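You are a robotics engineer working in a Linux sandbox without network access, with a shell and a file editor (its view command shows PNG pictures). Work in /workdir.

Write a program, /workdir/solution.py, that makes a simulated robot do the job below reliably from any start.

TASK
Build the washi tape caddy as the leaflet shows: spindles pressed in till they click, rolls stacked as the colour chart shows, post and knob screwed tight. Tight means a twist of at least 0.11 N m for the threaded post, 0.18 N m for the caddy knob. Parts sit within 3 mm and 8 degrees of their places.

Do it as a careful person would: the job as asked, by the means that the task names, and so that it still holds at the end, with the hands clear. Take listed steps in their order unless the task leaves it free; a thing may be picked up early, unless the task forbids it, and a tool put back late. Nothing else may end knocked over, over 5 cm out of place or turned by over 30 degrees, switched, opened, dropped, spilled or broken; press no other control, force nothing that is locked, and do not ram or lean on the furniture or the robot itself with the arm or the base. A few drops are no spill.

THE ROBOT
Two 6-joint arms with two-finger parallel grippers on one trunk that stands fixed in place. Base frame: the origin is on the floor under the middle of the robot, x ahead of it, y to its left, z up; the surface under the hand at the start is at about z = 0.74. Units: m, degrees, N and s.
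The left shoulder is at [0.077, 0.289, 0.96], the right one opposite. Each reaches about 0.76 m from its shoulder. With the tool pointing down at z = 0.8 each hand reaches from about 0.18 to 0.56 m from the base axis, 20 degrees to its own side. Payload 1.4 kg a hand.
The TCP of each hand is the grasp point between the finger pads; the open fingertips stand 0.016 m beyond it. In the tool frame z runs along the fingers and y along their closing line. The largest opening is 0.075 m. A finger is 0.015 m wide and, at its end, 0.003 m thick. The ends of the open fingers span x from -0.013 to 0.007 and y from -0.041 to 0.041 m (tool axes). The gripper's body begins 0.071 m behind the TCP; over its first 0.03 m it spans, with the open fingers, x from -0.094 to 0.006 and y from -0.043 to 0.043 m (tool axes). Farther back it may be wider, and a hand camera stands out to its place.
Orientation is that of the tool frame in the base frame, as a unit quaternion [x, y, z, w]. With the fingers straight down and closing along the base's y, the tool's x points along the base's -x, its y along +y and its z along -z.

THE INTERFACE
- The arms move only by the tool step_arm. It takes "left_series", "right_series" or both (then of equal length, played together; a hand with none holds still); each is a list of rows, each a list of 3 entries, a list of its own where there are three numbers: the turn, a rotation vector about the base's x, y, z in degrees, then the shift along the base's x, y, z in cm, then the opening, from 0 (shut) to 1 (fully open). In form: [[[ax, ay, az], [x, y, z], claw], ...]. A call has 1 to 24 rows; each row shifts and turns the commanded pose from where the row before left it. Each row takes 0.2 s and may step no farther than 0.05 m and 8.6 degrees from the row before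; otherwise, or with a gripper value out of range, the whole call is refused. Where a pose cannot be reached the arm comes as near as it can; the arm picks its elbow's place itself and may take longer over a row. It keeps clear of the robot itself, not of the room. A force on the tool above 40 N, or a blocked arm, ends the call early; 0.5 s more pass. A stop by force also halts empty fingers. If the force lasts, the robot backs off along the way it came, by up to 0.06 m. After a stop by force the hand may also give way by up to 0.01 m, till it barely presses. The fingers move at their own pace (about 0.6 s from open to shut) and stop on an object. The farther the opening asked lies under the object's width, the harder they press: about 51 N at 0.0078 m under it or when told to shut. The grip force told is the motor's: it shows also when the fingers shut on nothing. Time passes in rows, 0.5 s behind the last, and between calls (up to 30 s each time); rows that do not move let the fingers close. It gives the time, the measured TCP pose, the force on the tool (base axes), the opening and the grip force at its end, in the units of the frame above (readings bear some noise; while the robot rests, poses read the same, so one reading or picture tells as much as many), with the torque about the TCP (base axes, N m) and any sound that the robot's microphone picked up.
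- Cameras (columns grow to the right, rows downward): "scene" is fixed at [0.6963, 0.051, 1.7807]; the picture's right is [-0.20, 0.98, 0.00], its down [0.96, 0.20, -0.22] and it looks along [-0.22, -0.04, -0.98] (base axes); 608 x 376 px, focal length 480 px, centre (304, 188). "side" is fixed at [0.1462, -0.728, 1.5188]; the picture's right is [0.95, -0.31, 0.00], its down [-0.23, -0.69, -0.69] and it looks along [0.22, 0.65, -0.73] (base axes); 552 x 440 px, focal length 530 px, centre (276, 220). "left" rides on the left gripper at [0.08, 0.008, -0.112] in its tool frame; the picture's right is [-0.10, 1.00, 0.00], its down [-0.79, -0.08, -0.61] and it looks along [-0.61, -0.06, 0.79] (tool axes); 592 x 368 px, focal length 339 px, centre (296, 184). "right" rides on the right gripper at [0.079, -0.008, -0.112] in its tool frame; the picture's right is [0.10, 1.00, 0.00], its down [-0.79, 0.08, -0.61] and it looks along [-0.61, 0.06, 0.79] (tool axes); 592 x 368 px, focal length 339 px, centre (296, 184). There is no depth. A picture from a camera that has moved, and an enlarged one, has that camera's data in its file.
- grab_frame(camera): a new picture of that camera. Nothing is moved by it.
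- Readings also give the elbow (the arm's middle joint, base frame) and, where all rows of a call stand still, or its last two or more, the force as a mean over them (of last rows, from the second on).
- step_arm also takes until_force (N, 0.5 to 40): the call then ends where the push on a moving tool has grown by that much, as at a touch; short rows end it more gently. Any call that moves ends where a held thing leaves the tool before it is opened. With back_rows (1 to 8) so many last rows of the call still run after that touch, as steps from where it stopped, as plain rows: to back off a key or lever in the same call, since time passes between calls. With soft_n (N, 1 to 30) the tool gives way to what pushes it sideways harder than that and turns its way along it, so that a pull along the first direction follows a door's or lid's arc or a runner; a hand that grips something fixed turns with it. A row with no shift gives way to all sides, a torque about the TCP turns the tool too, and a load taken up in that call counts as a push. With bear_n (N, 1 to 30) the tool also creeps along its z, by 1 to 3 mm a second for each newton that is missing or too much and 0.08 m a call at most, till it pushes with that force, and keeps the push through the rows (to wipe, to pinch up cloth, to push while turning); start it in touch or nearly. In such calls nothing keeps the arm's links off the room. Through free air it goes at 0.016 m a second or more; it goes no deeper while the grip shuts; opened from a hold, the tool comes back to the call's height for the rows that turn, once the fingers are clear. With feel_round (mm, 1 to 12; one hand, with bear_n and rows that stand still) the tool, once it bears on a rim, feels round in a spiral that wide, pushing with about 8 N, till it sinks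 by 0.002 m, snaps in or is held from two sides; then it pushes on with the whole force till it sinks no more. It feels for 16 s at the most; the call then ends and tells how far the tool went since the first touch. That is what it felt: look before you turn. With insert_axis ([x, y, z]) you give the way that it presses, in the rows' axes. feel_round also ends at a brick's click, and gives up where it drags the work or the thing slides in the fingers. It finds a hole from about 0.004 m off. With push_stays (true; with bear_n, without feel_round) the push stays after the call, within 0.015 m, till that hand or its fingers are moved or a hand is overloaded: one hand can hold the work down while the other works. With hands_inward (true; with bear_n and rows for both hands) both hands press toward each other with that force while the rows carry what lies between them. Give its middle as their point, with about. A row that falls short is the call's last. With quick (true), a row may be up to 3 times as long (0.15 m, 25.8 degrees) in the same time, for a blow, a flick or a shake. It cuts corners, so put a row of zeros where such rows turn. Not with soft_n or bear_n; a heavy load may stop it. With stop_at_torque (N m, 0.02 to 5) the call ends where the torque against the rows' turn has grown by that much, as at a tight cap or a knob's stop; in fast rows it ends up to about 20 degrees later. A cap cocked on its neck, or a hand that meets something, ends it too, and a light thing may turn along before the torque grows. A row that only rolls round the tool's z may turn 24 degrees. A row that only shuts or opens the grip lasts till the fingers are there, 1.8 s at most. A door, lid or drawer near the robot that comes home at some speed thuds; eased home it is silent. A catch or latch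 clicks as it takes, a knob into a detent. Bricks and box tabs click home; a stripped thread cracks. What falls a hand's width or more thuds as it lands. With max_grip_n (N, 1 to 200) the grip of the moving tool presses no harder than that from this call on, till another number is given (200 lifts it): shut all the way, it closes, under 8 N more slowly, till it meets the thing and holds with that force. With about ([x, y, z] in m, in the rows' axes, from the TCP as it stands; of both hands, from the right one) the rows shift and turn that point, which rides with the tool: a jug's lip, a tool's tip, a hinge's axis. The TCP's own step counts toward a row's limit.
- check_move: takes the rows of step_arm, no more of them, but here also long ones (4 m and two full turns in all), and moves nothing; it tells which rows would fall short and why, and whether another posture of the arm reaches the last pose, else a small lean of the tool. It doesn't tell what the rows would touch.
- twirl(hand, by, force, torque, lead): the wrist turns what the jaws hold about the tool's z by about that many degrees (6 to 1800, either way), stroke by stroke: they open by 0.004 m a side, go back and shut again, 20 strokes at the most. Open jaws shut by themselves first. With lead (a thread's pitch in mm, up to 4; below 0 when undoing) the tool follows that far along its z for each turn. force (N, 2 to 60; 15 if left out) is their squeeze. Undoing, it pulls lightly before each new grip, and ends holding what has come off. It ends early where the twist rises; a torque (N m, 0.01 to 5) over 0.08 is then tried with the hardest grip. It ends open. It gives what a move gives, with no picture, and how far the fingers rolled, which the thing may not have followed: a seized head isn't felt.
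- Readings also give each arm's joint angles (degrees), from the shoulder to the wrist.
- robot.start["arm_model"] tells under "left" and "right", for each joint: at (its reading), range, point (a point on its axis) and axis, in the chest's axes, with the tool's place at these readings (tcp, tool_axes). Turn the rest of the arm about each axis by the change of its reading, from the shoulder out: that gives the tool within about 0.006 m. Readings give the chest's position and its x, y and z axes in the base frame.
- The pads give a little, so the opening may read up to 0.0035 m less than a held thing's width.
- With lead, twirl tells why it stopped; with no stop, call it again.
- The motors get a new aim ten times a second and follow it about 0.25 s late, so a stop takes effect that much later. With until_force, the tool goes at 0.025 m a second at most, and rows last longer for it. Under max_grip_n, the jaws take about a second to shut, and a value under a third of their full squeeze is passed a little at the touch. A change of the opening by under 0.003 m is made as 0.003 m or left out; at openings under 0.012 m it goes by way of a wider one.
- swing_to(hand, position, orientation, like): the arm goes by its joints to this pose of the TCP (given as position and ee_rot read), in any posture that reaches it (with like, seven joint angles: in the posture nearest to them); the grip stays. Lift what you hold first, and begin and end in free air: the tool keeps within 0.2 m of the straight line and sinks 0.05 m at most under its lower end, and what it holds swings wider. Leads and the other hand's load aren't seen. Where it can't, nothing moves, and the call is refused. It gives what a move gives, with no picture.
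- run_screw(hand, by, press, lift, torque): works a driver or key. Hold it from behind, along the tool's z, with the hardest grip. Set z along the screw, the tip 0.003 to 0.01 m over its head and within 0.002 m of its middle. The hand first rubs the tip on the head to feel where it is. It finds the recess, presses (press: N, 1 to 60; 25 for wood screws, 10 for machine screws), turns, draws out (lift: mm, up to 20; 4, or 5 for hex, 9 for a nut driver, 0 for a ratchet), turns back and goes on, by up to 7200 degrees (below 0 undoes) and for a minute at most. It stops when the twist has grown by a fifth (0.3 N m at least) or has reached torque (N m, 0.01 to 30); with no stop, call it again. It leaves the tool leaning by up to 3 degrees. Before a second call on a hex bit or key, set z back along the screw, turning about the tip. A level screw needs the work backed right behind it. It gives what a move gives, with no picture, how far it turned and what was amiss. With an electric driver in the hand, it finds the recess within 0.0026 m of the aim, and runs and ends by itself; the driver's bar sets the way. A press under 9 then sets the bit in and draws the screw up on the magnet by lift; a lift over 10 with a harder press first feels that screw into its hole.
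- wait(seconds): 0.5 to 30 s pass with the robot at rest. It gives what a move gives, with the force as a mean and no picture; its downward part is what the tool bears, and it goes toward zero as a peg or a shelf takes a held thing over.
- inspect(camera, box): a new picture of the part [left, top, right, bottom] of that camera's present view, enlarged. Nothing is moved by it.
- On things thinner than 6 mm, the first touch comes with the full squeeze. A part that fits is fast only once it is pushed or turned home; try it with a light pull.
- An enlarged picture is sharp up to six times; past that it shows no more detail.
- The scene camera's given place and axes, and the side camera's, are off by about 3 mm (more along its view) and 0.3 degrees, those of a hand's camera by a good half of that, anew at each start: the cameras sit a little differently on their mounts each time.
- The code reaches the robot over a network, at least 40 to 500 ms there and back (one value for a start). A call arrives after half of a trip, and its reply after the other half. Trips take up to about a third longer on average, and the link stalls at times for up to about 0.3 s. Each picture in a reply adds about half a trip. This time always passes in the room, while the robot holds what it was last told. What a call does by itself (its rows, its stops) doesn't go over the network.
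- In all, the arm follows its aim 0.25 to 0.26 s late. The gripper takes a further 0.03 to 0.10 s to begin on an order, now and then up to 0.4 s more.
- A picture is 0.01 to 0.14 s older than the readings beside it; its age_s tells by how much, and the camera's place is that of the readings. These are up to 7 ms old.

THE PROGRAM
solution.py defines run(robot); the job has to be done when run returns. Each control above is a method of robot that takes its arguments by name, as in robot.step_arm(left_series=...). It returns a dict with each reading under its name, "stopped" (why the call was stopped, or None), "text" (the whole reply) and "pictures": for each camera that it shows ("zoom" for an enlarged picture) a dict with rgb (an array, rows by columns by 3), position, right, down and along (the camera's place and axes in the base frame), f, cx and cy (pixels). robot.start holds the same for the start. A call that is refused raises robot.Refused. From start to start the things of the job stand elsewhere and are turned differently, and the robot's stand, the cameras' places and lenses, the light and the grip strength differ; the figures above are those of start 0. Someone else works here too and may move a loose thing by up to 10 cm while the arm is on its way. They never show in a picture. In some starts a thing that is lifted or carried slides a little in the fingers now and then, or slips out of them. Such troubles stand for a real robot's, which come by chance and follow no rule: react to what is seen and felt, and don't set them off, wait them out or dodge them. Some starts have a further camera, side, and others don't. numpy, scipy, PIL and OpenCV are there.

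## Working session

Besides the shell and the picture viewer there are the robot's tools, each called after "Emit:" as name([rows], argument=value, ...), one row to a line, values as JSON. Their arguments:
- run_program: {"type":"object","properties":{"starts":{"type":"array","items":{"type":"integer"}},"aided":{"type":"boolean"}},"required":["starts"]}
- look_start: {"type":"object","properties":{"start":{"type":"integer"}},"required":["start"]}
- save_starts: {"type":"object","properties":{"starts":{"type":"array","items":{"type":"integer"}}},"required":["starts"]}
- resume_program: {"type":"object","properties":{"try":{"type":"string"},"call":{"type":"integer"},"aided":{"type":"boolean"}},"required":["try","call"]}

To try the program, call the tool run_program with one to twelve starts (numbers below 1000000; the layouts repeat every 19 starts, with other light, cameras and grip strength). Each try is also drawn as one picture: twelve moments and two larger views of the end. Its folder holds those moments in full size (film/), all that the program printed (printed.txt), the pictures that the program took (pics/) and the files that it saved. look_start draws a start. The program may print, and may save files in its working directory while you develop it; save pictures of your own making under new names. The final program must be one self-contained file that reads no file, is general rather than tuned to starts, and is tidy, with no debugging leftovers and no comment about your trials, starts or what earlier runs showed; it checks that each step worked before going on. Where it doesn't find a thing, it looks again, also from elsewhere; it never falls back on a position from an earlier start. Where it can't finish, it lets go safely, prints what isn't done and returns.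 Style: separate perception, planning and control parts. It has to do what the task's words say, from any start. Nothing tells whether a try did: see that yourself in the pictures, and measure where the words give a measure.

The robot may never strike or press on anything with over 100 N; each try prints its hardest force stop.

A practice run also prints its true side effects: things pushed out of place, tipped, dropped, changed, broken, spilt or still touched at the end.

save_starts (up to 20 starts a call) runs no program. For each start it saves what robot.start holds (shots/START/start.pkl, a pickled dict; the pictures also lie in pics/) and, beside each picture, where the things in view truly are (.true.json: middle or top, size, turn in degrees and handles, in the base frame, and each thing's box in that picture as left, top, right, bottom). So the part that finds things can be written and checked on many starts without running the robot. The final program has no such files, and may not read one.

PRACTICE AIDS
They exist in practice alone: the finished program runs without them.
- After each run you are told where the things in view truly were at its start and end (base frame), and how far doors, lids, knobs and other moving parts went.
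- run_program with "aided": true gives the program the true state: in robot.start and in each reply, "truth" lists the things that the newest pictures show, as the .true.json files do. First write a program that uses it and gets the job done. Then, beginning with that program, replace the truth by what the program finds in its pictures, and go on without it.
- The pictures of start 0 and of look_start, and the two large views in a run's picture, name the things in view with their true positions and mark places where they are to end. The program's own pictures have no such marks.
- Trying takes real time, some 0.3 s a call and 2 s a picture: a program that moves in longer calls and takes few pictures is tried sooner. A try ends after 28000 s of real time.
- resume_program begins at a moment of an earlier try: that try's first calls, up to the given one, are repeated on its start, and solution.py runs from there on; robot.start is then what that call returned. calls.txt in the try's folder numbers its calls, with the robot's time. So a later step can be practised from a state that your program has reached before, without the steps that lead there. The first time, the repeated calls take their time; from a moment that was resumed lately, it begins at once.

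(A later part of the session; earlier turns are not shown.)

```bash
cd /workdir && cat src/10_head.py src/20_geometry.py src/25_linkage.py
```

```text
"""Builds the washi tape caddy: post, spindles, rolls, plate and knob.

The file has four parts. GEOMETRY holds the shapes of the parts and of the gripper.
PERCEPTION finds those shapes in pictures. PLANNING chooses grasps and ways.
CONTROL moves the arms, and checks each step of the leaflet before it goes on.
Poses are 4 x 4 matrices, lengths are in metres unless they are marked MM.
"""
import functools
import itertools

import cv2
import numpy as np
from scipy.optimize import least_squares, linear_sum_assignment
from scipy.spatial import ConvexHull
from scipy.spatial.transform import Rotation

cv2.setNumThreads(1)

MM = 0.001
DEG = np.pi / 180
X, Y, Z = np.eye(3)
HANDS = ("left", "right")


# ======================================================================================
# GEOMETRY
# ======================================================================================

def unit(v):
    return v / np.maximum(np.linalg.norm(v, axis=-1, keepdims=True), 1e-12)


def length(v):
    return float(np.linalg.norm(v))


def turn(vector):
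    """The rotation matrix of a rotation vector."""
    return cv2.Rodrigues(np.asarray(vector, float))[0]


def turn_vector(matrix):
    return Rotation.from_matrix(matrix).as_rotvec()


def turn_onto(a, b):
    """The smallest rotation that takes the direction a to the direction b."""
    axis = np.cross(a, b)
    if length(axis) < 1e-9:
        axis = np.cross(a, X if abs(a[0]) < 0.9 else Y)
    return turn(unit(axis) * angle_between(a, b))


def angle_between(a, b):
    return float(np.arctan2(length(np.cross(a, b)), a @ b))


def bearing(v):
    return float(np.arctan2(v[1], v[0]))


def heading(angle):
    return np.array([np.cos(angle), np.sin(angle), 0.0])


def wrap(angle, period=2 * np.pi):
    return (angle + period / 2) % period - period / 2


def frame(position=(0, 0, 0), rotation=None):
    pose = np.eye(4)
    pose[:3, 3] = position
    if rotation is not None:
        pose[:3, :3] = rotation
    return pose


def inverse(pose):
    return frame(-pose[:3, :3].T @ pose[:3, 3], pose[:3, :3].T)


def apply(pose, points):
    return np.asarray(points) @ pose[:3, :3].T + pose[:3, 3]


def shifted(poses, shift):
    poses = poses.copy()
    poses[..., :3, 3] += shift
    return poses


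def twist(step, pivot):
    """The motion that turns by step[:3] about the pivot and then shifts by step[3:]."""
    rotation = turn(step[:3])
    return frame(pivot - rotation @ pivot + step[3:], rotation)


def difference(goal, pose):
    """The step that takes a pose to the goal, about the pose's own origin."""
    return np.r_[turn_vector(goal[:3, :3] @ pose[:3, :3].T), goal[:3, 3] - pose[:3, 3]]


def stepped(pose, step):
    return twist(step, pose[:3, 3]) @ pose


def around(angles):
    return np.stack([np.cos(angles), np.sin(angles), np.zeros_like(angles)], -1)


def edge_rows(points, tangents, outward, polarity=0):
    """Edge points as rows: place, direction, outer side, and +1 if that side is the brighter."""
    rows = np.empty((len(points), 10))
    rows[:, 0:3], rows[:, 3:6], rows[:, 6:9], rows[:, 9] = points, tangents, outward, polarity
    return rows


def circle_rows(centre, radius, spacing, polarity=0, start=0.0, sweep=2 * np.pi):
    count = max(int(radius * sweep / spacing), int(16 * sweep / (2 * np.pi)))
    radial = around(start + (np.arange(count) + 0.5) * sweep / count)
    return edge_rows(centre + radius * radial, np.cross(Z, radial), radial, polarity)


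def line_rows(start, end, outward, spacing, polarity=0):
    count = max(int(length(end - start) / spacing), 1)
    share = (np.arange(count)[:, None] + 0.5) / count
    return edge_rows(start + share * (end - start), unit(end - start), outward, polarity)


class Shape:
    """A rigid part: the edges that a camera sees of it, and upright cylinders that fill it."""

    cylinders = np.zeros((0, 5))  # x, y, radius, bottom, top

    @property
    def middle(self):
        return Z * (self.cylinders[:, 3].min() + self.cylinders[:, 4].max()) / 2

    @property
    def extent(self):
        """The radius of a ball round the middle that holds the whole part."""
        x, y, radius, bottom, top = self.cylinders.T
        height = np.maximum(abs(bottom - self.middle[2]), abs(top - self.middle[2]))
        return float(np.hypot(np.hypot(x, y) + radius, height).max())

    @functools.cache
    def skin(self, spacing):
        """Points on the part's outside."""
        rings = []
        for x, y, radius, bottom, top in self.cylinders:
            count = 4 * int(np.ceil(np.pi * radius / spacing / 2))
            ring = radius * around(np.arange(count) * 2 * np.pi / count)
            rings += [ring + [x, y, z] for z in np.linspace(bottom, top, 2 + int((top - bottom) / spacing))]
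        return np.concatenate(rings)

    def hides(self, points, eye):
        """Which points lie behind this part for an eye; all in the part's frame."""
        x, y, radius, bottom, top = self.cylinders.T[:, :, None]
        slack = 0.4 * MM
        ray = eye - points
        px, py = points[:, 0] - x, points[:, 1] - y
        a = ray[:, 0] ** 2 + ray[:, 1] ** 2 + 1e-12
        b = px * ray[:, 0] + py * ray[:, 1]
        square = b * b - a * (px * px + py * py - (radius - slack) ** 2)
        root = np.sqrt(np.maximum(square, 0))
        rise = np.where(abs(ray[:, 2]) < 1e-9, 1e-9, ray[:, 2])
        low, high = (bottom + slack - points[:, 2]) / rise, (top - slack - points[:, 2]) / rise
        enter = np.maximum(np.maximum((-b - root) / a, np.minimum(low, high)), 0)
        leave = np.minimum(np.minimum((-b + root) / a, np.maximum(low, high)), 1)
        return ((square > 0) & (enter < leave)).any(0)

    def gap(self, points):
        """The distance of points from the part, below zero inside it."""
        x, y, radius, bottom, top = self.cylinders.T[:, :, None]
        out = np.hypot(points[:, 0] - x, points[:, 1] - y) - radius
        over = np.maximum(bottom - points[:, 2], points[:, 2] - top)
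        inside = np.minimum(np.maximum(out, over), 0)
        return (np.hypot(np.maximum(out, 0), np.maximum(over, 0)) + inside).min(0)


class Turned(Shape):
    """A part that is round about its z.

    The profile lists (radius, height, mark) in MM, from the bottom outwards and upwards.
    A corner marked "smooth" or "hollow" shows only against the background or not at all;
    a number marks a sharp one, and tells which side is brighter (0: either).
    """

    def __init__(self, name, profile, spacing, holes=()):
        self.name, self.spacing = name, spacing * MM
        self.corners = np.array([corner[:2] for corner in profile]) * MM
        self.marks = [corner[2] for corner in profile]
        slope = unit(np.diff(self.corners, axis=0))
        self.normals = np.c_[slope[:, 1], -slope[:, 0]]
        self.holes = [circle_rows(centre, radius, 1.2 * MM, 1) for centre, radius in holes]
        self.rings = [circle_rows(Z * height, radius, self.spacing * min(1, radius / (8 * MM)))
                      if radius > 0 else None for radius, height in self.corners]
        cylinders = []
        for (r0, z0), (r1, z1) in zip(self.corners, self.corners[1:]):
            if z1 > z0:
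                cuts = np.linspace(0, 1, 2 + int(abs(r1 - r0) / (2.5 * MM)))
                radii, heights = r0 + cuts * (r1 - r0), z0 + cuts * (z1 - z0)
                for radius, low, high in zip(np.minimum(radii[1:], radii[:-1]), heights, heights[1:]):
                    if cylinders and cylinders[-1][2] == radius:
                        cylinders[-1][4] = high
                    else:
                        cylinders.append([0, 0, radius, low, high])
        self.cylinders = np.array(cylinders)

    def edges(self, eye):
        rows = list(self.holes) if self.holes and eye[2] > 0 else []
        for k, (ring, mark) in enumerate(zip(self.rings, self.marks)):
            if ring is None or mark == "hollow":
                continue
            ring, sight = ring.copy(), eye - ring[:, :3]
            sides = [ring[:, 6:9] * normal[0] + Z * normal[1] for normal in self.normals[k - 1:k + 1]]
            below, above = ((side * sight).sum(1) > 0 for side in sides)
            if mark in (0, "smooth"):
                ring[:, 6:9] = sides[0] + sides[1]
            else:
                ring[:, 9] = mark
            rows.append(ring[below != above if mark == "smooth" else below | above])
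        distance, towards = np.hypot(eye[0], eye[1]), bearing(eye)
        for (r0, z0), (r1, z1) in zip(self.corners, self.corners[1:]):
            if z1 - z0 > 1.4 * MM:
                cosine = (r0 + (r1 - r0) / (z1 - z0) * (eye[2] - z0)) / max(distance, 1e-9)
                if abs(cosine) < 1:
                    for side in (-1, 1):
                        radial = heading(towards + side * np.arccos(cosine))
                        rows.append(line_rows(radial * r0 + Z * z0, radial * r1 + Z * z1, radial,
                                              min(self.spacing, 1.5 * MM)))
        return np.concatenate(rows)


class Star(Shape):
    """The three-armed plate; its origin is the middle of its lower face."""

    name, spacing = "plate", 2.5 * MM
    half_width, thickness = 16 * MM, 8 * MM

    def __init__(self):
        rim, self.holes, cylinders = [], [circle_rows(np.zeros(3), 3.85 * MM, 1.0 * MM, 1)], []
        for k in range(3):
            along, across = heading(k * 120 * DEG), heading((k * 120 + 90) * DEG)
            tip = along * SOCKET_RADIUS
            rim.append(circle_rows(tip, self.half_width, 2.5 * MM, 0, (k * 120 - 90) * DEG, np.pi))
            for side in (across, -across):
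                offset = side * self.half_width
                rim.append(line_rows(along * 11 * MM + offset, tip + offset, side, 2.5 * MM))
            self.holes.append(circle_rows(tip, 4.75 * MM, 1.2 * MM, 1))
            cylinders += [[*(tip * share)[:2], self.half_width, 0, self.thickness]
                          for share in (0.2, 0.46, 0.73, 1)]
        self.rim, self.holes = np.concatenate(rim), np.concatenate(self.holes)
        self.cylinders = np.array(cylinders)

    def edges(self, eye):
        near, far = (self.thickness, 0.0) if eye[2] > self.thickness / 2 else (0.0, self.thickness)
        face = np.concatenate([self.rim, self.holes])
        foot = self.rim[((eye - self.rim[:, :3]) * self.rim[:, 6:9]).sum(1) > 0]
        face[:, 2], foot[:, 2] = near, far
        return np.concatenate([face, foot])


class Slab(Shape):
    """A flat box, its size in MM; its origin is the middle of its upper face."""

    def __init__(self, name, size, spacing, marks=()):
        self.name, self.size, self.spacing, self.marks = name, np.array(size) * MM, spacing * MM, list(marks)
        half = self.size * [0.5, 0.5, 0]
        self.rim = np.concatenate([line_rows(half * (out - along), half * (out + along), out, spacing * MM)
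                                   for out, along in ((X, Y), (-X, Y), (Y, X), (-Y, X))])

    @property
    def middle(self):
        return -Z * self.size[2] / 2

    @property
    def extent(self):
        return length(self.size) / 2

    def skin(self, spacing):
        return np.concatenate([self.rim[:, :3], self.rim[:, :3] - Z * self.size[2]])

    def edges(self, eye):
        near = ((eye - self.rim[:, :3]) * self.rim[:, 6:9]).sum(1) > 0
        foot = self.rim[near & (self.size[2] > 0)]
        foot[:, 2] = -self.size[2]
        return np.concatenate([self.rim, foot, *self.marks])

    def hides(self, points, eye):
        ray = np.where(abs(eye - points) < 1e-9, 1e-9, eye - points)
        sides = [(self.middle + sign * (self.size / 2 - 0.4 * MM) - points) / ray for sign in (-1, 1)]
        enter, leave = np.minimum(*sides).max(1), np.maximum(*sides).min(1)
        return (np.maximum(enter, 0) < np.minimum(leave, 1)) & (self.size[2] > 0)

    def gap(self, points):
        out = abs(points - self.middle) - self.size / 2
        return np.linalg.norm(np.maximum(out, 0), axis=-1) + np.minimum(out.max(-1), 0)


class Cluster(Shape):
    """A rough stand-in for something bulky, made of balls (x, y, z, radius)."""

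    name = "arm"

    def __init__(self, balls):
        self.centres, self.radii = balls[:, None, :3], balls[:, 3:]

    @property
    def middle(self):
        return self.centres.mean(0)[0]

    @property
    def extent(self):
        return float((np.linalg.norm(self.centres - self.middle, axis=2) + self.radii).max())

    def hides(self, points, eye):
        sight = points - eye
        share = np.clip(((self.centres - eye) * sight).sum(2) / (sight ** 2).sum(1), 0, 1)
        return (np.linalg.norm(eye + share[..., None] * sight - self.centres, axis=2) < self.radii).any(0)

    def gap(self, points):
        return (np.linalg.norm(points - self.centres, axis=2) - self.radii).min(0)


TABLE_HEIGHT = 0.74
SOCKET_RADIUS = 45 * MM
SOCKETS = {"back": 0.0, "left": 120 * DEG, "right": -120 * DEG}
BASE_HEIGHT, MAT_HEIGHT = 17.5 * MM, 9 * MM
STUD_HEIGHT, POST_HEIGHT, PEG_LENGTH, ROLL_HEIGHT = 9.5 * MM, 66 * MM, 10 * MM, 15 * MM

BASE = Turned("base", [(0, -17.5, 0), (72, -17.5, 0), (72, -2, "smooth"), (70, 0, "smooth"),
                       (3, 0, "hollow"), (3, 8, "hollow"), (2, 9.5, "hollow"), (0, 9.5, 0)], 4,
              holes=[(heading(angle) * SOCKET_RADIUS, 6.1 * MM) for angle in SOCKETS.values()])
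POST = Turned("post", [(0, 0, 0), (10, 0, 0), (10, 11, 0), (10, 66, 0), (2.9, 66, "hollow"),
                       (2.9, 80.5, "hollow"), (2, 82, "smooth"), (0, 82, 0)], 1.5)
SPINDLE = Turned("spindle", [(0, -10, 0), (4.9, -10, "smooth"), (5.9, -9, "smooth"), (5.9, 0, "hollow"),
                             (11.5, 0, 0), (11.5, 63, "smooth"), (9.5, 66, "smooth"), (4, 66, "hollow"),
                             (4, 72, "smooth"), (2.8, 74, "smooth"), (0, 74, 0)], 1.5)
ROLL = Turned("roll", [(0, 0, 0), (20, 0, 0), (20, 15, 0), (13.25, 15, 1), (0, 15, 0)], 2)
KNOB = Turned("knob", [(0, 0, 0), (9, 0, 0), (9, 11, 0), (16, 17.5, "smooth"), (16, 29, "smooth"),
                       (14.5, 32, "smooth"), (8, 35, "smooth"), (0, 35.5, 0)], 1.5)
PLATE = Star()
POST_PIN = Turned("post's pin", [(0, 0, 0), (3, 0, 0), (3, 9, 0), (0, 9, 0)], 2)
PLATE_RISER = Turned("plate's riser", [(0, -8, 0), (15, -8, 0), (15, 0, 0), (0, 0, 0)], 2)
MAT = Slab("mat", (320, 720, 9), 10)
RACK_HOLES = np.outer([-65, 0, 65], Y) * MM
RACK = Slab("rack", (36, 180, 12), 4, [circle_rows(hole, 6.5 * MM, 2 * MM, 1) for hole in RACK_HOLES])
CHART_COLUMNS = {"back": 0.0, "left": 62 * MM, "right": -62 * MM}
CHART_ROWS = np.array([-28.2, -11.6, 5.0, 21.6]) * MM
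CHART = Slab("chart", (100, 190, 0), 4,
             [line_rows(Y * (y + side * 29 * MM) - X * 35 * MM, Y * (y + side * 29 * MM) + X * 12 * MM,
                        Y * side, 4 * MM, 1) for y in CHART_COLUMNS.values() for side in (-1, 1)]
             + [line_rows(np.array([-37.6, y, 0]) * MM, np.array([-37.6, y + 68, 0]) * MM, X, 4 * MM, 1)
                for y in (-90, 22)])
LEAFLET = Slab("leaflet", (330, 480, 6), 10)
BENCH = Slab("robot's bench", (240, 870, 54), 10)


class Part:
    """One thing on the table: a shape at a pose."""

    def __init__(self, shape, pose, colour=None):
        self.shape, self.pose, self.colour = shape, pose, colour

    @property
    def name(self):
        return f"{self.colour} {self.shape.name}" if self.colour else self.shape.name

    @property
    def middle(self):
        return apply(self.pose, self.shape.middle)

    @property
    def axis(self):
        return self.pose[:3, 2]

    @property
    def face(self):
        """Points where the part shows its own colour."""
        if self.shape is ROLL:
            ring = 17.3 * MM * around(np.arange(24) * 15 * DEG)
            return apply(self.pose, ring + Z * (ROLL_HEIGHT if self.axis[2] > 0 else 0))
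        return apply(self.pose, self.shape.skin(6 * MM) * 0.7 + self.shape.middle * 0.3)

    def at(self, pose):
        return Part(self.shape, pose, self.colour)

    def hides(self, points, eye):
        sight = unit(points - eye)
        near = np.linalg.norm(np.cross(self.middle - eye, sight), axis=1) < self.shape.extent
        hidden = np.zeros(len(points), bool)
        if near.any():
            local = inverse(self.pose)
            hidden[near] = self.shape.hides(apply(local, points[near]), apply(local, eye))
        return hidden

    def gap(self, points):
        return self.shape.gap(apply(inverse(self.pose), points))


def bounds(parts, margin):
    """The corners of a box round some parts."""
    skin = np.concatenate([apply(part.pose, part.shape.skin(12 * MM)) for part in parts])
    return np.array(list(itertools.product(*zip(skin.min(0) - margin, skin.max(0) + margin))))


ROBOT_BENCH = Part(BENCH, frame([0.05, 0, 0.87]))


class Gripper:
    """The gripper at a pose and an opening, as far as it blocks a view or may touch things."""

    # Cuts through a finger in MM: tool z, rear x, front x, thickness.
    CUTS = np.array([(16, -7, 5.5, 2.7), (0, -20, 6, 5.3), (-12, -31, 6, 7.5), (-37, -60, 6, 18),
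                     (-55, -94, 6, 25.5), (-71, -94, 6, 25.5)]) * MM
    FULL_OPENING = 75 * MM
    BULK = np.array([(x, y, -82, 13) for x in np.linspace(-84, -4, 5) for y in (-33, -11, 11, 33)]
                    + [(-44, 0, -115, 42), (-44, 0, -170, 52)]
                    + [(15, 0, -115, 12), (35, 0, -115, 12), (55, 0, -115, 12), (83, -6, -116, 22), (83, 6, -116, 22)]) * MM

    def __init__(self, pose, opening):
        self.pose, self.opening = pose, opening

    @staticmethod
    def hull(cuts):
        corners = [(x, y, z) for z, rear, front, thickness in cuts
                   for x in (rear, front) for y in (0, thickness)]
        return np.unique(ConvexHull(corners).equations.round(9), axis=0)

    @classmethod
    @functools.lru_cache(64)
    def balls(cls, opening):
        """Balls (x, y, z, radius) in the tool's frame that outline the whole hand."""
        balls = []
        for z in np.array([16, 10, 2, -6, -15, -26, -38, -55]) * MM:
            rear, front, thickness = (np.interp(-z, -cls.CUTS[:, 0], cls.CUTS[:, k]) for k in (1, 2, 3))
            for x in np.linspace(rear, front, 3 if z > -20 * MM else 5):
                for side, depth in itertools.product((-1, 1), (0, thickness)):
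                    balls.append((x, side * (opening / 2 + depth), z, max(-z, 0) / 40))
        return np.r_[balls, cls.BULK]

    def hides(self, points, eye):
        local = inverse(self.pose)
        points, eye = apply(local, points), apply(local, eye)
        if length(eye) < 0.16:
            share = (-0.058 - eye[2]) / np.maximum(points[:, 2] - eye[2], 1e-9)
            hidden = eye[0] + share * (points[:, 0] - eye[0]) < 0.008
        else:
            hidden = Cluster(self.BULK + [0, 0, 0, 8 * MM]).hides(points, eye)
        for side, planes in itertools.product((-1, 1), FINGER_HULLS):
            start, end = (p * [1, side, 1] - Y * self.opening / 2 for p in (eye, points))
            margin = np.where(planes[:, 1] < -0.99, 0.6 * MM, 1.5 * MM)
            height = planes[:, :3] @ start + planes[:, 3] - margin
            slope = (end - start) @ planes[:, :3].T
            cross = -height / np.where(abs(slope) < 1e-12, 1e-12, slope)
            enter = np.where(slope < 0, cross, 0).max(1)
            hidden |= enter < np.minimum(np.where(slope >= 0, cross, 1).min(1), 1)
        return hidden


FINGER_HULLS = [Gripper.hull(Gripper.CUTS[:3]), Gripper.hull(Gripper.CUTS[2:])]


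class Fingers(Shape):
    """The outline of the open fingers, as the hand's own camera sees it."""

    name = "fingers"
    middle, extent = np.zeros(3), 0.0

    def __init__(self, opening):
        self.rows = []
        for side in (-1, 1):
            inner, tip, bend, root = (np.array([x * MM, side * (opening / 2 + y * MM), z * MM]) for x, y, z in
                                      ((5.5, 0, 15.8), (5.5, 2.7, 15.8), (5.7, 7.4, -11.1), (5.9, 25.3, -54.1)))
            for start, end, outward, spacing in ((inner, tip, Z, 0.2), (tip, bend, Y * side, 1.5), (bend, root, Y * side, 2.5)):
                self.rows.append(line_rows(start + 0.12 * (end - start), end - 0.12 * (end - start),
                                           outward, spacing * MM, 1))

    def edges(self, eye):
        return np.concatenate(self.rows)


def tool_turn(yaw, lean):
    """The tool's rotation with its fingers leaning from straight down towards the bearing yaw."""
    return turn(Z * yaw) @ turn(Y * (np.pi - lean))


class Linkage:
    """One arm. Its joints are yaw, shoulder, elbow, wrist pitch, wrist side and roll."""

    SHOULDER_OUT, UPPER_ARM, FOREARM, WRIST, HAND, SIDESTEP = 0.02, 0.264, 0.2522, 0.074, 0.166, 0.044
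    CRANK = 13.75 * DEG
    LOWEST = np.array([-140, -60, 36, -88, -88, -118]) * DEG
    HIGHEST = np.array([140, 115, 175, 88, 88, 118]) * DEG
    STIFFNESS = np.array([350, 340, 250, 17, 11, 10])  # N m per radian
    CAMERA, CAMERA_ROOM = np.array([0.08, 0, -0.112, 1]), 0.09

    def __init__(self, origin):
        self.origin = np.asarray(origin, float)

    def joints(self, poses):
        """The joint angles for tool poses; NaN where the arm is too short."""
        x, z = poses[..., :3, 0], poses[..., :3, 2]
        wrist = poses[..., :3, 3] - self.HAND * z - self.SIDESTEP * x - self.origin
        yaw = np.arctan2(wrist[..., 1], wrist[..., 0])
        outward = around(yaw)
        side = np.arcsin(np.clip((z * np.cross(Z, outward)).sum(-1), -1, 1))
        pitch = np.arctan2((z * outward).sum(-1), z[..., 2]) % (2 * np.pi)
        out = (wrist * outward).sum(-1) - self.SHOULDER_OUT - self.WRIST * np.sin(pitch)
        up = wrist[..., 2] - self.WRIST * np.cos(pitch)
        a, b = self.UPPER_ARM, self.FOREARM
        cosine = (out ** 2 + up ** 2 - a * a - b * b) / (2 * a * b)
        bend = np.arccos(np.where(abs(cosine) <= 1, cosine, np.nan))
        shoulder = np.arctan2(out, up) - np.arctan2(b * np.sin(bend), a + b * np.cos(bend))
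        elbow = bend + self.CRANK
        unrolled = np.cos(pitch)[..., None] * outward - np.sin(pitch)[..., None] * Z
        roll = np.arctan2((x * np.cross(z, unrolled)).sum(-1), (x * unrolled).sum(-1))
        return np.stack([yaw, shoulder, elbow, pitch - shoulder - elbow, side, roll], -1)

    def bones(self, joints):
        """The places of the shoulder, the elbow and the two wrist joints."""
        yaw, shoulder, elbow, pitch = np.moveaxis(joints, -1, 0)[:4]
        outward = around(yaw)
        points = [self.origin + self.SHOULDER_OUT * outward]
        for size, slope in ((self.UPPER_ARM, shoulder), (self.FOREARM, shoulder + elbow - self.CRANK),
                            (self.WRIST, shoulder + elbow + pitch)):
            points.append(points[-1] + size * (np.sin(slope)[..., None] * outward + np.cos(slope)[..., None] * Z))
        return np.stack(points, -2)

    def balls(self, joints):
        """Balls that outline the links."""
        bones = self.bones(joints)
        points = [bones[..., k, :] + share * (bones[..., k + 1, :] - bones[..., k, :])
                  for k, count in enumerate((6, 6, 2)) for share in np.arange(1, count + 1) / count]
        points = np.stack(points, -2)
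        return np.concatenate([points, np.full(points.shape[:-1] + (1,), 0.048)], -1)

    def tool(self, joints):
        """The tool poses at joint angles."""
        outward = around(joints[..., 0])
        pitch, side, roll = joints[..., 1:4].sum(-1, keepdims=True), joints[..., 4:5], joints[..., 5:6]
        z = np.cos(side) * (np.sin(pitch) * outward + np.cos(pitch) * Z) + np.sin(side) * np.cross(Z, outward)
        unrolled = np.cos(pitch) * outward - np.sin(pitch) * Z
        x = np.cos(roll) * unrolled + np.sin(roll) * np.cross(z, unrolled)
        poses = np.zeros(joints.shape[:-1] + (4, 4))
        position = self.bones(joints)[..., 3, :] + self.HAND * z + self.SIDESTEP * x
        poses[..., :3, :] = np.stack([x, np.cross(z, x), z, position], -1)
        poses[..., 3, 3] = 1
        return poses

    def wind_up(self, joints, push):
        """How far past these angles the soft joints have to aim for the pads to press down with push (N)."""
        nudges = 1e-4 * np.eye(7, 6, -1)
        heights = self.tool(joints[..., None, :] + nudges)[..., 2, :] @ [0, 0, 9 * MM, 1]
        return push * (heights[..., :1] - heights[..., 1:]) / 1e-4 / self.STIFFNESS

    def camera_gap(self, joints):
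        """How much nearer to the upper arm the hand's camera may come."""
        shoulder, elbow = np.moveaxis(self.bones(joints), -2, 0)[:2]
        camera, upper = self.tool(joints)[..., :3, :] @ self.CAMERA - shoulder, unit(elbow - shoulder)
        along = np.clip((camera * upper).sum(-1, keepdims=True), 0, self.UPPER_ARM)
        return np.linalg.norm(camera - along * upper, axis=-1) - self.CAMERA_ROOM

    def slack(self, joints):
        """The angle that is left to the nearest limit; below zero past it or out of reach."""
        limits = np.minimum(joints - self.LOWEST, self.HIGHEST - joints).min(-1)
        return np.nan_to_num(np.minimum(limits, self.camera_gap(joints) / 0.15), nan=-1.0)
```

```bash
cd /workdir && cat src/30_fit.py src/35_spot.py
```

```text
# ======================================================================================
# PERCEPTION
# ======================================================================================

class View:
    """A picture with its camera's pose. The camera's axes are right, down and along."""

    HUE_STRESS = 2.5

    def __init__(self, picture, pose=None):
        self.rgb = np.asarray(picture["rgb"])
        self.focal = picture["f"]
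        self.centre = np.array([picture["cx"], picture["cy"]])
        self.size = np.array(self.rgb.shape[1::-1])
        self.pose = self.told_pose(picture) if pose is None else pose

    @staticmethod
    def told_pose(picture):
        u, _, v = np.linalg.svd(np.column_stack([picture[k] for k in ("right", "down", "along")]))
        return frame(picture["position"], u @ v)

    @property
    def eye(self):
        return self.pose[:3, 3]

    def local(self, points):
        return (np.asarray(points) - self.eye) @ self.pose[:3, :3]

    def project(self, points):
        local = self.local(points)
        return self.centre + self.focal * local[..., :2] / np.maximum(local[..., 2:], 1e-3)

    def shows(self, points, border=3):
        pixels = self.project(points)
        inside = ((pixels > border) & (pixels < self.size - border)).all(-1)
        return inside & (self.local(points)[..., 2] > 0.02)

    def slop(self, place):
        """By how much this view may differ from another camera's about a place: most of all in distance."""
        sight = np.r_[0, 0, 0, place - self.eye]
        return spread(0.15, 0.15) + 0.015 ** 2 * np.outer(sight, sight)

    def onto_level(self, points, height):
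        """Where the lines of sight through the points meet a level plane."""
        sight = points - self.eye
        return self.eye + sight * (height - self.eye[2]) / np.minimum(sight[..., 2:], -1e-6)

    def tones(self, pixels, blur):
        """The picture at these pixels in logarithms, so that an edge counts the same in light and shade.

        Hue is stressed over brightness: pale wood differs from the mat mostly in hue.
        """
        flat = pixels.reshape(-1, 2)
        low = np.clip(flat.min(0) - 3 * blur - 2, 0, self.size - 2).astype(int)
        high = np.clip(flat.max(0) + 3 * blur + 2, low + 2, self.size).astype(int)
        cut = self.rgb[low[1]:high[1], low[0]:high[0]].astype(np.float32)
        logs = np.log(sample(cv2.GaussianBlur(cut, (0, 0), blur), pixels - low) + 25)
        return cv2.transform(logs, self.HUE_STRESS * np.eye(3) + (1 - self.HUE_STRESS) / 3)

    def colours(self, points):
        return sample(self.rgb, self.project(points)[None])[0].astype(float)


def sample(image, pixels):
    pixels = (pixels - 0.5).astype(np.float32)
    return cv2.remap(image, pixels[..., 0], pixels[..., 1], cv2.INTER_LINEAR,
                     borderMode=cv2.BORDER_REPLICATE)


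def visible_edges(parts, eye, blockers=()):
    """The edge rows of the parts in the world, without those that something hides."""
    found = []
    for part in parts:
        rows = part.shape.edges(apply(inverse(part.pose), eye))
        rows[:, :9] = (rows[:, :9].reshape(-1, 3) @ part.pose[:3, :3].T).reshape(-1, 9)
        rows[:, :3] += part.pose[:3, 3]
        found.append(rows)
    rows = np.concatenate(found)
    for blocker in (*parts, *blockers):
        rows = rows[~blocker.hides(rows[:, :3], eye)]
    return rows


def picture_normals(view, rows):
    """Each edge point's pixel, and the direction across the edge to its outer side."""
    pixels = view.project(rows[:, :3])
    along = unit(view.project(rows[:, :3] + 1e-4 * rows[:, 3:6]) - pixels)
    normals = np.c_[along[:, 1], -along[:, 0]]
    outward = view.project(rows[:, :3] + 1e-4 * rows[:, 6:9]) - pixels
    return pixels, normals * np.where((normals * outward).sum(1) < 0, -1, 1)[:, None]


class EdgeSearch:
    """Looks across each expected edge of one view for the edges that are really there."""

    STEPS = 12
    CLEAR_CONTRAST = 0.12

    def __init__(self, view, rows, reach):
        self.view, self.points = view, rows[:, :3]
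        pixels, self.normals = picture_normals(view, rows)
        self.scale = view.focal / view.local(self.points)[:, 2]
        self.span = max(reach * float(np.median(self.scale)), 2.5)
        step = self.span / self.STEPS
        blur = max(0.7 * step, 0.8)
        gap = max(int(round(blur / step)), 1)
        offsets = np.arange(-self.STEPS - gap - 1, self.STEPS + gap + 2) * step
        lines = pixels[:, None] + offsets[None, :, None] * self.normals[:, None]
        sideways = 1.5 * blur * np.c_[-self.normals[:, 1], self.normals[:, 0]][:, None]
        before, centre, after = np.split(view.tones(np.concatenate([lines - sideways, lines, lines + sideways]), blur), 3)
        profile = (before + centre + after) / 3
        change = (profile[:, 2 * gap:] - profile[:, :-2 * gap]) * blur / (gap * step)
        strength = np.linalg.norm(change, axis=2)
        strength *= np.where(change.sum(2) * rows[:, 9:] < 0, 0.3, 1)
        askew = np.linalg.norm(after - before, axis=2)[:, gap + 1:-gap - 1] / 1.5
        low, mid, high = strength[:, :-2], strength[:, 1:-1], strength[:, 2:]
        peak = (mid > low) & (mid >= high)
        fraction = np.where(peak, (high - low) / np.maximum(2 * (2 * mid - low - high), 1e-9), 0)
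        self.offsets = offsets[gap + 1:-gap - 1] + fraction * step
        clear = mid ** 2 / (mid ** 2 + self.CLEAR_CONTRAST ** 2 + 2 * askew ** 2)
        self.merits = peak * clear * np.sqrt(mid / (mid.max(1, keepdims=True) + 1e-9))
        self.pixels = pixels

    def match(self, motion, softness):
        """For the points after a motion: how far each is from its best edge, and that edge's merit."""
        points = apply(motion, self.points)
        moved = ((self.view.project(points) - self.pixels) * self.normals).sum(1)
        misses = self.offsets - moved[:, None]
        width = max(softness * self.span, 0.7)
        merits = self.merits / (1 + (misses / width) ** 2) ** 2
        best = np.arange(len(points)), merits.argmax(1)
        return points, misses[best] / self.scale, merits[best]

    def slopes(self, points, pivot):
        """How each point moves across its edge, per turn about the pivot and per shift."""
        local = self.view.local(points)
        inward = -(self.normals * local[:, :2]).sum(1) / local[:, 2]
        across = np.c_[self.normals, inward] @ self.view.pose[:3, :3].T
        return np.c_[np.cross(points - pivot, across), across]


class Fit:
    """The motion that lays some parts onto their edges in the views, and how well it does."""

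    def __init__(self, motion, pivot, covariance, support, seen):
        self.motion, self.pivot, self.covariance = motion, pivot, covariance
        self.support, self.seen = support, seen

    @property
    def merit(self):
        """For choosing between fits: how far the support is from being chance."""
        return (self.support - EdgeMap.CHANCE) * np.sqrt(self.seen)


def spread(turns, shifts, axes=None):
    """A covariance of turns (degrees) and shifts (MM), about and along the columns of axes."""
    sigma = np.r_[np.broadcast_to(turns, 3) * DEG, np.broadcast_to(shifts, 3) * MM]
    axes = np.kron(np.eye(2), np.eye(3) if axes is None else axes)
    return axes @ np.diag(sigma ** 2) @ axes.T


def fit_edges(parts, views, pivot, doubt, reach, blockers=(), start=None):
    """Moves the parts together till their edges lie on those of the pictures.

    doubt is the covariance of that motion beforehand, reach how far off an edge may be.
    """
    weight, step = np.linalg.inv(doubt), np.zeros(6) if start is None else np.array(start, float)
    normal, support, seen = weight, 0.0, 0
    reaches = [reach]
    while reaches[-1] > 0.9 * MM:
        reaches.append(reaches[-1] / 2)
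    for reach in reaches:
        motion = twist(step, pivot)
        placed = [part.at(motion @ part.pose) for part in parts]
        searches, sights = [], {}
        for view in views:
            key = view.eye.tobytes()
            if key not in sights:
                sights[key] = visible_edges(placed, view.eye, blockers)
            rows = sights[key][view.shows(sights[key][:, :3])]
            if len(rows) > 4:
                searches.append(EdgeSearch(view, rows, reach))
        if not searches:
            return Fit(motion, pivot, doubt, 0.0, 0)
        origin, seen = inverse(motion), sum(len(search.points) for search in searches)
        for softness in (0.6, 0.45, 0.3, 0.3):
            normal, pull, support = weight.copy(), -weight @ step, 0.0
            for search in searches:
                points, misses, merits = search.match(twist(step, pivot) @ origin, softness)
                slopes = search.slopes(points, pivot + step[3:])
                noise = (0.08 * MM) ** 2 + (0.35 / search.scale) ** 2 + (0.12 * reach) ** 2
                weights = merits / noise * min(1, 60 / seen)
                insight = slopes.T @ (slopes * weights[:, None])
                trust = np.linalg.inv(np.eye(6) + insight @ search.view.slop(pivot)) if len(sights) > 1 else np.eye(6)
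                normal += trust @ insight
                pull += trust @ slopes.T @ (weights * misses)
                support += np.minimum(2 * merits, 1).sum() / seen
            step = step + np.linalg.solve(normal, pull)
    return Fit(twist(step, pivot), pivot + step[3:], np.linalg.inv(normal), support, seen)


def edge_field(tones, faint):
    """Each pixel's edge as a complex number: near 1 in size if clear, its angle twice the normal's."""
    slope = cv2.Sobel(tones, cv2.CV_32F, 0, 1) / 8 + 1j * cv2.Sobel(tones, cv2.CV_32F, 1, 0) / 8
    return ((slope ** 2).sum(2) / ((abs(slope) ** 2).sum(2) + faint ** 2)).astype(np.complex64)


def thinned(rows, count):
    return rows[np.linspace(0, len(rows) - 1, min(len(rows), count)).astype(int)]


class EdgeMap:
    """The edges of one view at a coarse grain, for trying very many poses of some parts."""

    CHANCE = 0.15

    def __init__(self, view, place, grain, blockers):
        """What the blockers hide of things as far away as place is left out."""
        depth = view.local(place)[2]
        self.view, self.stride = view, max(grain * view.focal / depth, 1.0)
        spots = np.stack(np.meshgrid(*(np.arange(self.stride / 2, side, self.stride) for side in view.size)), -1)
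        coarse = spots[::2, ::2]
        points = apply(view.pose, depth * np.dstack([(coarse - view.centre) / view.focal, np.ones(coarse.shape[:2])]))
        hidden = np.zeros(coarse.shape[:2], bool)
        for blocker in blockers:
            hidden |= blocker.hides(points.reshape(-1, 3), view.eye).reshape(hidden.shape)
        shown = ~np.kron(hidden, np.ones((2, 2), bool))[:len(spots), :spots.shape[1]]
        self.shown = np.pad(shown, 1)
        self.field = np.pad(edge_field(view.tones(spots, 1.1 * self.stride), 0.04) * shown, 1)

    def scores(self, parts, motions):
        """For each of some small motions of the parts, how many of their edge points meet an edge."""
        rows = thinned(visible_edges(parts, self.view.eye), 300)
        _, normals = picture_normals(self.view, rows)
        moves = (inverse(self.view.pose) @ motions).astype(np.float32)
        local = moves[:, :3, :3] @ rows[:, :3].T.astype(np.float32) + moves[:, :3, 3:]
        pixels = self.view.focal * local[:, :2] / np.maximum(local[:, 2:], 1e-3) + self.view.centre[:, None]
        column, row = (np.clip(pixels[:, k] / self.stride + 1, 0, self.field.shape[1 - k] - 1).astype(int) for k in (0, 1))
        weights = ((normals[:, 1] - 1j * normals[:, 0]) ** 2).astype(np.complex64)
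        return (self.field[row, column] @ weights).real - self.CHANCE * self.shown[row, column].sum(1)


def shifts_within(reach, step, *axes):
    """A grid of shifts along some axes, as motions."""
    counts = np.arange(-round(reach / step), round(reach / step) + 1)
    shifts = np.array(list(itertools.product(counts * step, repeat=len(axes)))) @ np.array(axes)
    motions = np.tile(np.eye(4), (len(shifts), 1, 1))
    motions[:, :3, 3] = shifts
    return motions[np.linalg.norm(shifts, axis=1) < reach + step / 2]


def turns_within(reach, step, axis, pivot):
    """Turns about one axis through a pivot, as motions."""
    counts = np.arange(-round(reach / step), round(reach / step) + 1)
    return [twist(np.r_[axis * count * step, 0, 0, 0], pivot) for count in counts]


def seek_edges(parts, views, pivot, doubt, grain, blockers, shifts, turns=(np.eye(4),)):
    """Like fit_edges, for parts that may be off by any of the turns and then any of the shifts."""
    maps = [EdgeMap(view, pivot, grain, blockers) for view in views]
    scores = np.array([sum(edges.scores([part.at(motion @ part.pose) for part in parts], shifts) for edges in maps)
                       for motion in turns])
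    marks = bounds(parts, 0.0)
    places = np.array([shifts[:, :3, :3] @ apply(motion, marks).T + shifts[:, :3, 3:] for motion in turns])
    fits, least = [], scores.max() - 0.4 * abs(scores.max())
    while len(fits) < 3 and scores.max() >= least:
        best = np.unravel_index(scores.argmax(), scores.shape)
        scores[np.linalg.norm(places - places[best], axis=2).max(-1) < 3.5 * grain] = -np.inf
        motion = shifts[best[1]] @ turns[best[0]]
        fit = fit_edges([part.at(motion @ part.pose) for part in parts], views, apply(motion, pivot), doubt,
                        2 * grain, blockers)
        fit.motion = fit.motion @ motion
        fits.append(fit)
    return max(fits, key=lambda fit: fit.merit)


class TopView:
    """Views from one eye laid out on the level of the mat, where a part looks alike wherever it is."""

    LEVEL = TABLE_HEIGHT + MAT_HEIGHT

    def __init__(self, views, region, cell, border):
        self.eye, self.onto_level, self.cell = views[0].eye, views[0].onto_level, cell
        self.low, self.high = np.array(region)
        self.origin = self.low - border
        axes = [np.arange(start, end, cell) for start, end in zip(self.origin, self.high + border)]
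        grid = np.stack(np.meshgrid(*axes, [self.LEVEL], indexing="ij"), -1)[:, :, 0].astype(np.float32)
        self.grid, self.hues = grid, np.zeros(grid.shape[:2] + (2,), np.float32)
        self.field, self.shown = np.zeros(grid.shape[:2], np.complex64), np.zeros(grid.shape[:2], bool)
        for view in views:
            shown = view.shows(grid, 0)
            if shown.any():
                cut = tuple(slice(index.min(), index.max() + 1) for index in np.nonzero(shown))
                scale = view.focal / np.median(view.local(grid[shown])[:, 2])
                tones = view.tones(view.project(grid[cut]), max(0.5 * cell * scale, 0.6))
                tones = cv2.GaussianBlur(tones, (0, 0), 0.8)
                self.field[shown], self.shown[shown] = edge_field(tones, 0.04)[shown[cut]], True
                self.hues[shown] = -np.diff(tones[shown[cut]]) / view.HUE_STRESS

    def blank(self, blockers):
        """Leaves out what lies behind these things."""
        coarse = self.grid[::4, ::4].reshape(-1, 3).astype(float)
        hidden = np.any([blocker.hides(coarse, self.eye) for blocker in blockers], axis=0)
        hidden = cv2.resize(hidden.reshape(self.grid[::4, ::4].shape[:2]).astype(np.uint8), None, fx=4, fy=4)
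        self.shown &= hidden[:self.shown.shape[0], :self.shown.shape[1]] == 0
        self.field *= self.shown

    def paleness(self, mat):
        """How much each cell has the hue of pale wood, judged against the hue of the mat."""
        coarse = (slice(None, None, 4),) * 2
        on_mat = self.shown[coarse] & (mat.gap(self.grid[coarse].reshape(-1, 3)) < MM).reshape(self.shown[coarse].shape)
        neutral = np.median(self.hues[coarse][on_mat if on_mat.sum() > 50 else self.shown[coarse]], axis=0)
        misses = (self.hues - neutral - np.float32([0.10, 0.19])) / np.float32([0.07, 0.15])
        return 1 / (1 + (misses ** 2).sum(2) ** 2)

    def erase(self, parts):
        """Blanks the edges of known parts, so that they are not taken for others."""
        known = np.zeros(self.field.shape, np.uint8)
        for part in parts:
            rows = visible_edges([part], self.eye)
            for stretch in np.linspace(-0.5, 0.5, 5) * part.shape.spacing:
                cells = self.cells(rows[:, :3] + stretch * rows[:, 3:6])
                known[tuple(cells[((cells >= 0) & (cells < known.shape)).all(1)].T)] = 1
        self.field[cv2.dilate(known, np.ones((3, 3), np.uint8)) > 0] = 0

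    def cells(self, points):
        return np.round((self.onto_level(points, self.LEVEL)[:, :2] - self.origin) / self.cell).astype(int)

    def matches(self, parts, patch, likeness=None):
        """The likeliest places for parts that are posed over the origin, as (score, part), best first.

        likeness tells how well each cell's colour suits the parts.
        """
        found = []
        counts = np.maximum(np.round((self.high - self.low) / patch), 1).astype(int)
        size = (self.high - self.low) / counts
        reach = np.ceil(size / self.cell / 2).astype(int) + 1
        for index in np.ndindex(*counts):
            centre = np.round((self.low + size * (np.array(index) + 0.5) - self.origin) / self.cell).astype(int)
            if self.shown[tuple(slice(c - r, c + r) for c, r in zip(centre, reach))].any():
                place = np.r_[self.origin + centre * self.cell, self.LEVEL]
                for part in parts:
                    shift = self.onto_level(place, part.middle[2]) - part.middle
                    found += self.peaks(part.at(shifted(part.pose, shift)), place, reach, likeness)
        return sorted(found, key=lambda match: -match[0])

    def swept(self, layer, points, weights, reach):
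        """The weighted sum of a layer under the points, for every shift of them within reach."""
        total = np.zeros(2 * reach + 1, layer.dtype)
        for (row, column), weight in zip(self.cells(points) - reach, weights.astype(layer.dtype)):
            window = layer[row:row + total.shape[0], column:column + total.shape[1]]
            if window.shape == total.shape:
                total += weight * window
        return total.real / len(points)

    def peaks(self, part, place, reach, likeness):
        rows = thinned(visible_edges([part], self.eye), 90)
        along = unit(self.onto_level(rows[:, :3] + 1e-4 * rows[:, 3:6], self.LEVEL)
                     - self.onto_level(rows[:, :3], self.LEVEL))
        weights = -(along[:, 0] - 1j * along[:, 1]) ** 2
        spots = self.onto_level(rows[:, :3], self.LEVEL)[:, :2]
        spots -= spots.mean(0)
        one_side = spots @ np.linalg.svd(spots, full_matrices=False)[2][1] > 0
        halves = [self.swept(self.field, rows[side, :3], weights[side], reach) for side in (one_side, ~one_side)]
        scores = (halves[0] + halves[1] + 2 * np.minimum(*halves)) / 4
        if likeness is not None:
            face = thinned(part.face, 23)
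            scores *= self.swept(likeness, face, np.ones(len(face)), reach)
        tops = np.argwhere((scores == cv2.dilate(scores, np.ones((9, 9)))) & (scores > 0.1))
        found = []
        for top in sorted(tops, key=lambda top: -scores[tuple(top)])[:6]:
            middle = self.onto_level(place + np.r_[(top - reach) * self.cell, 0], part.middle[2])
            found.append((scores[tuple(top)], part.at(shifted(part.pose, middle - part.middle))))
        return found


def resting_poses(shape, tilt, turns=1, sweep=360, rise=0.0):
    """A shape's poses at a tilt (degrees), on the mat's level, with its middle over the origin."""
    poses = []
    for angle in np.arange(turns) * sweep / turns:
        rotation = turn(Z * angle * DEG) @ turn(Y * tilt * DEG)
        middle, lowest = rotation @ shape.middle, (shape.skin(3 * MM) @ rotation[2]).min()
        poses.append(frame([-middle[0], -middle[1], TopView.LEVEL + rise - lowest], rotation))
    return poses
```

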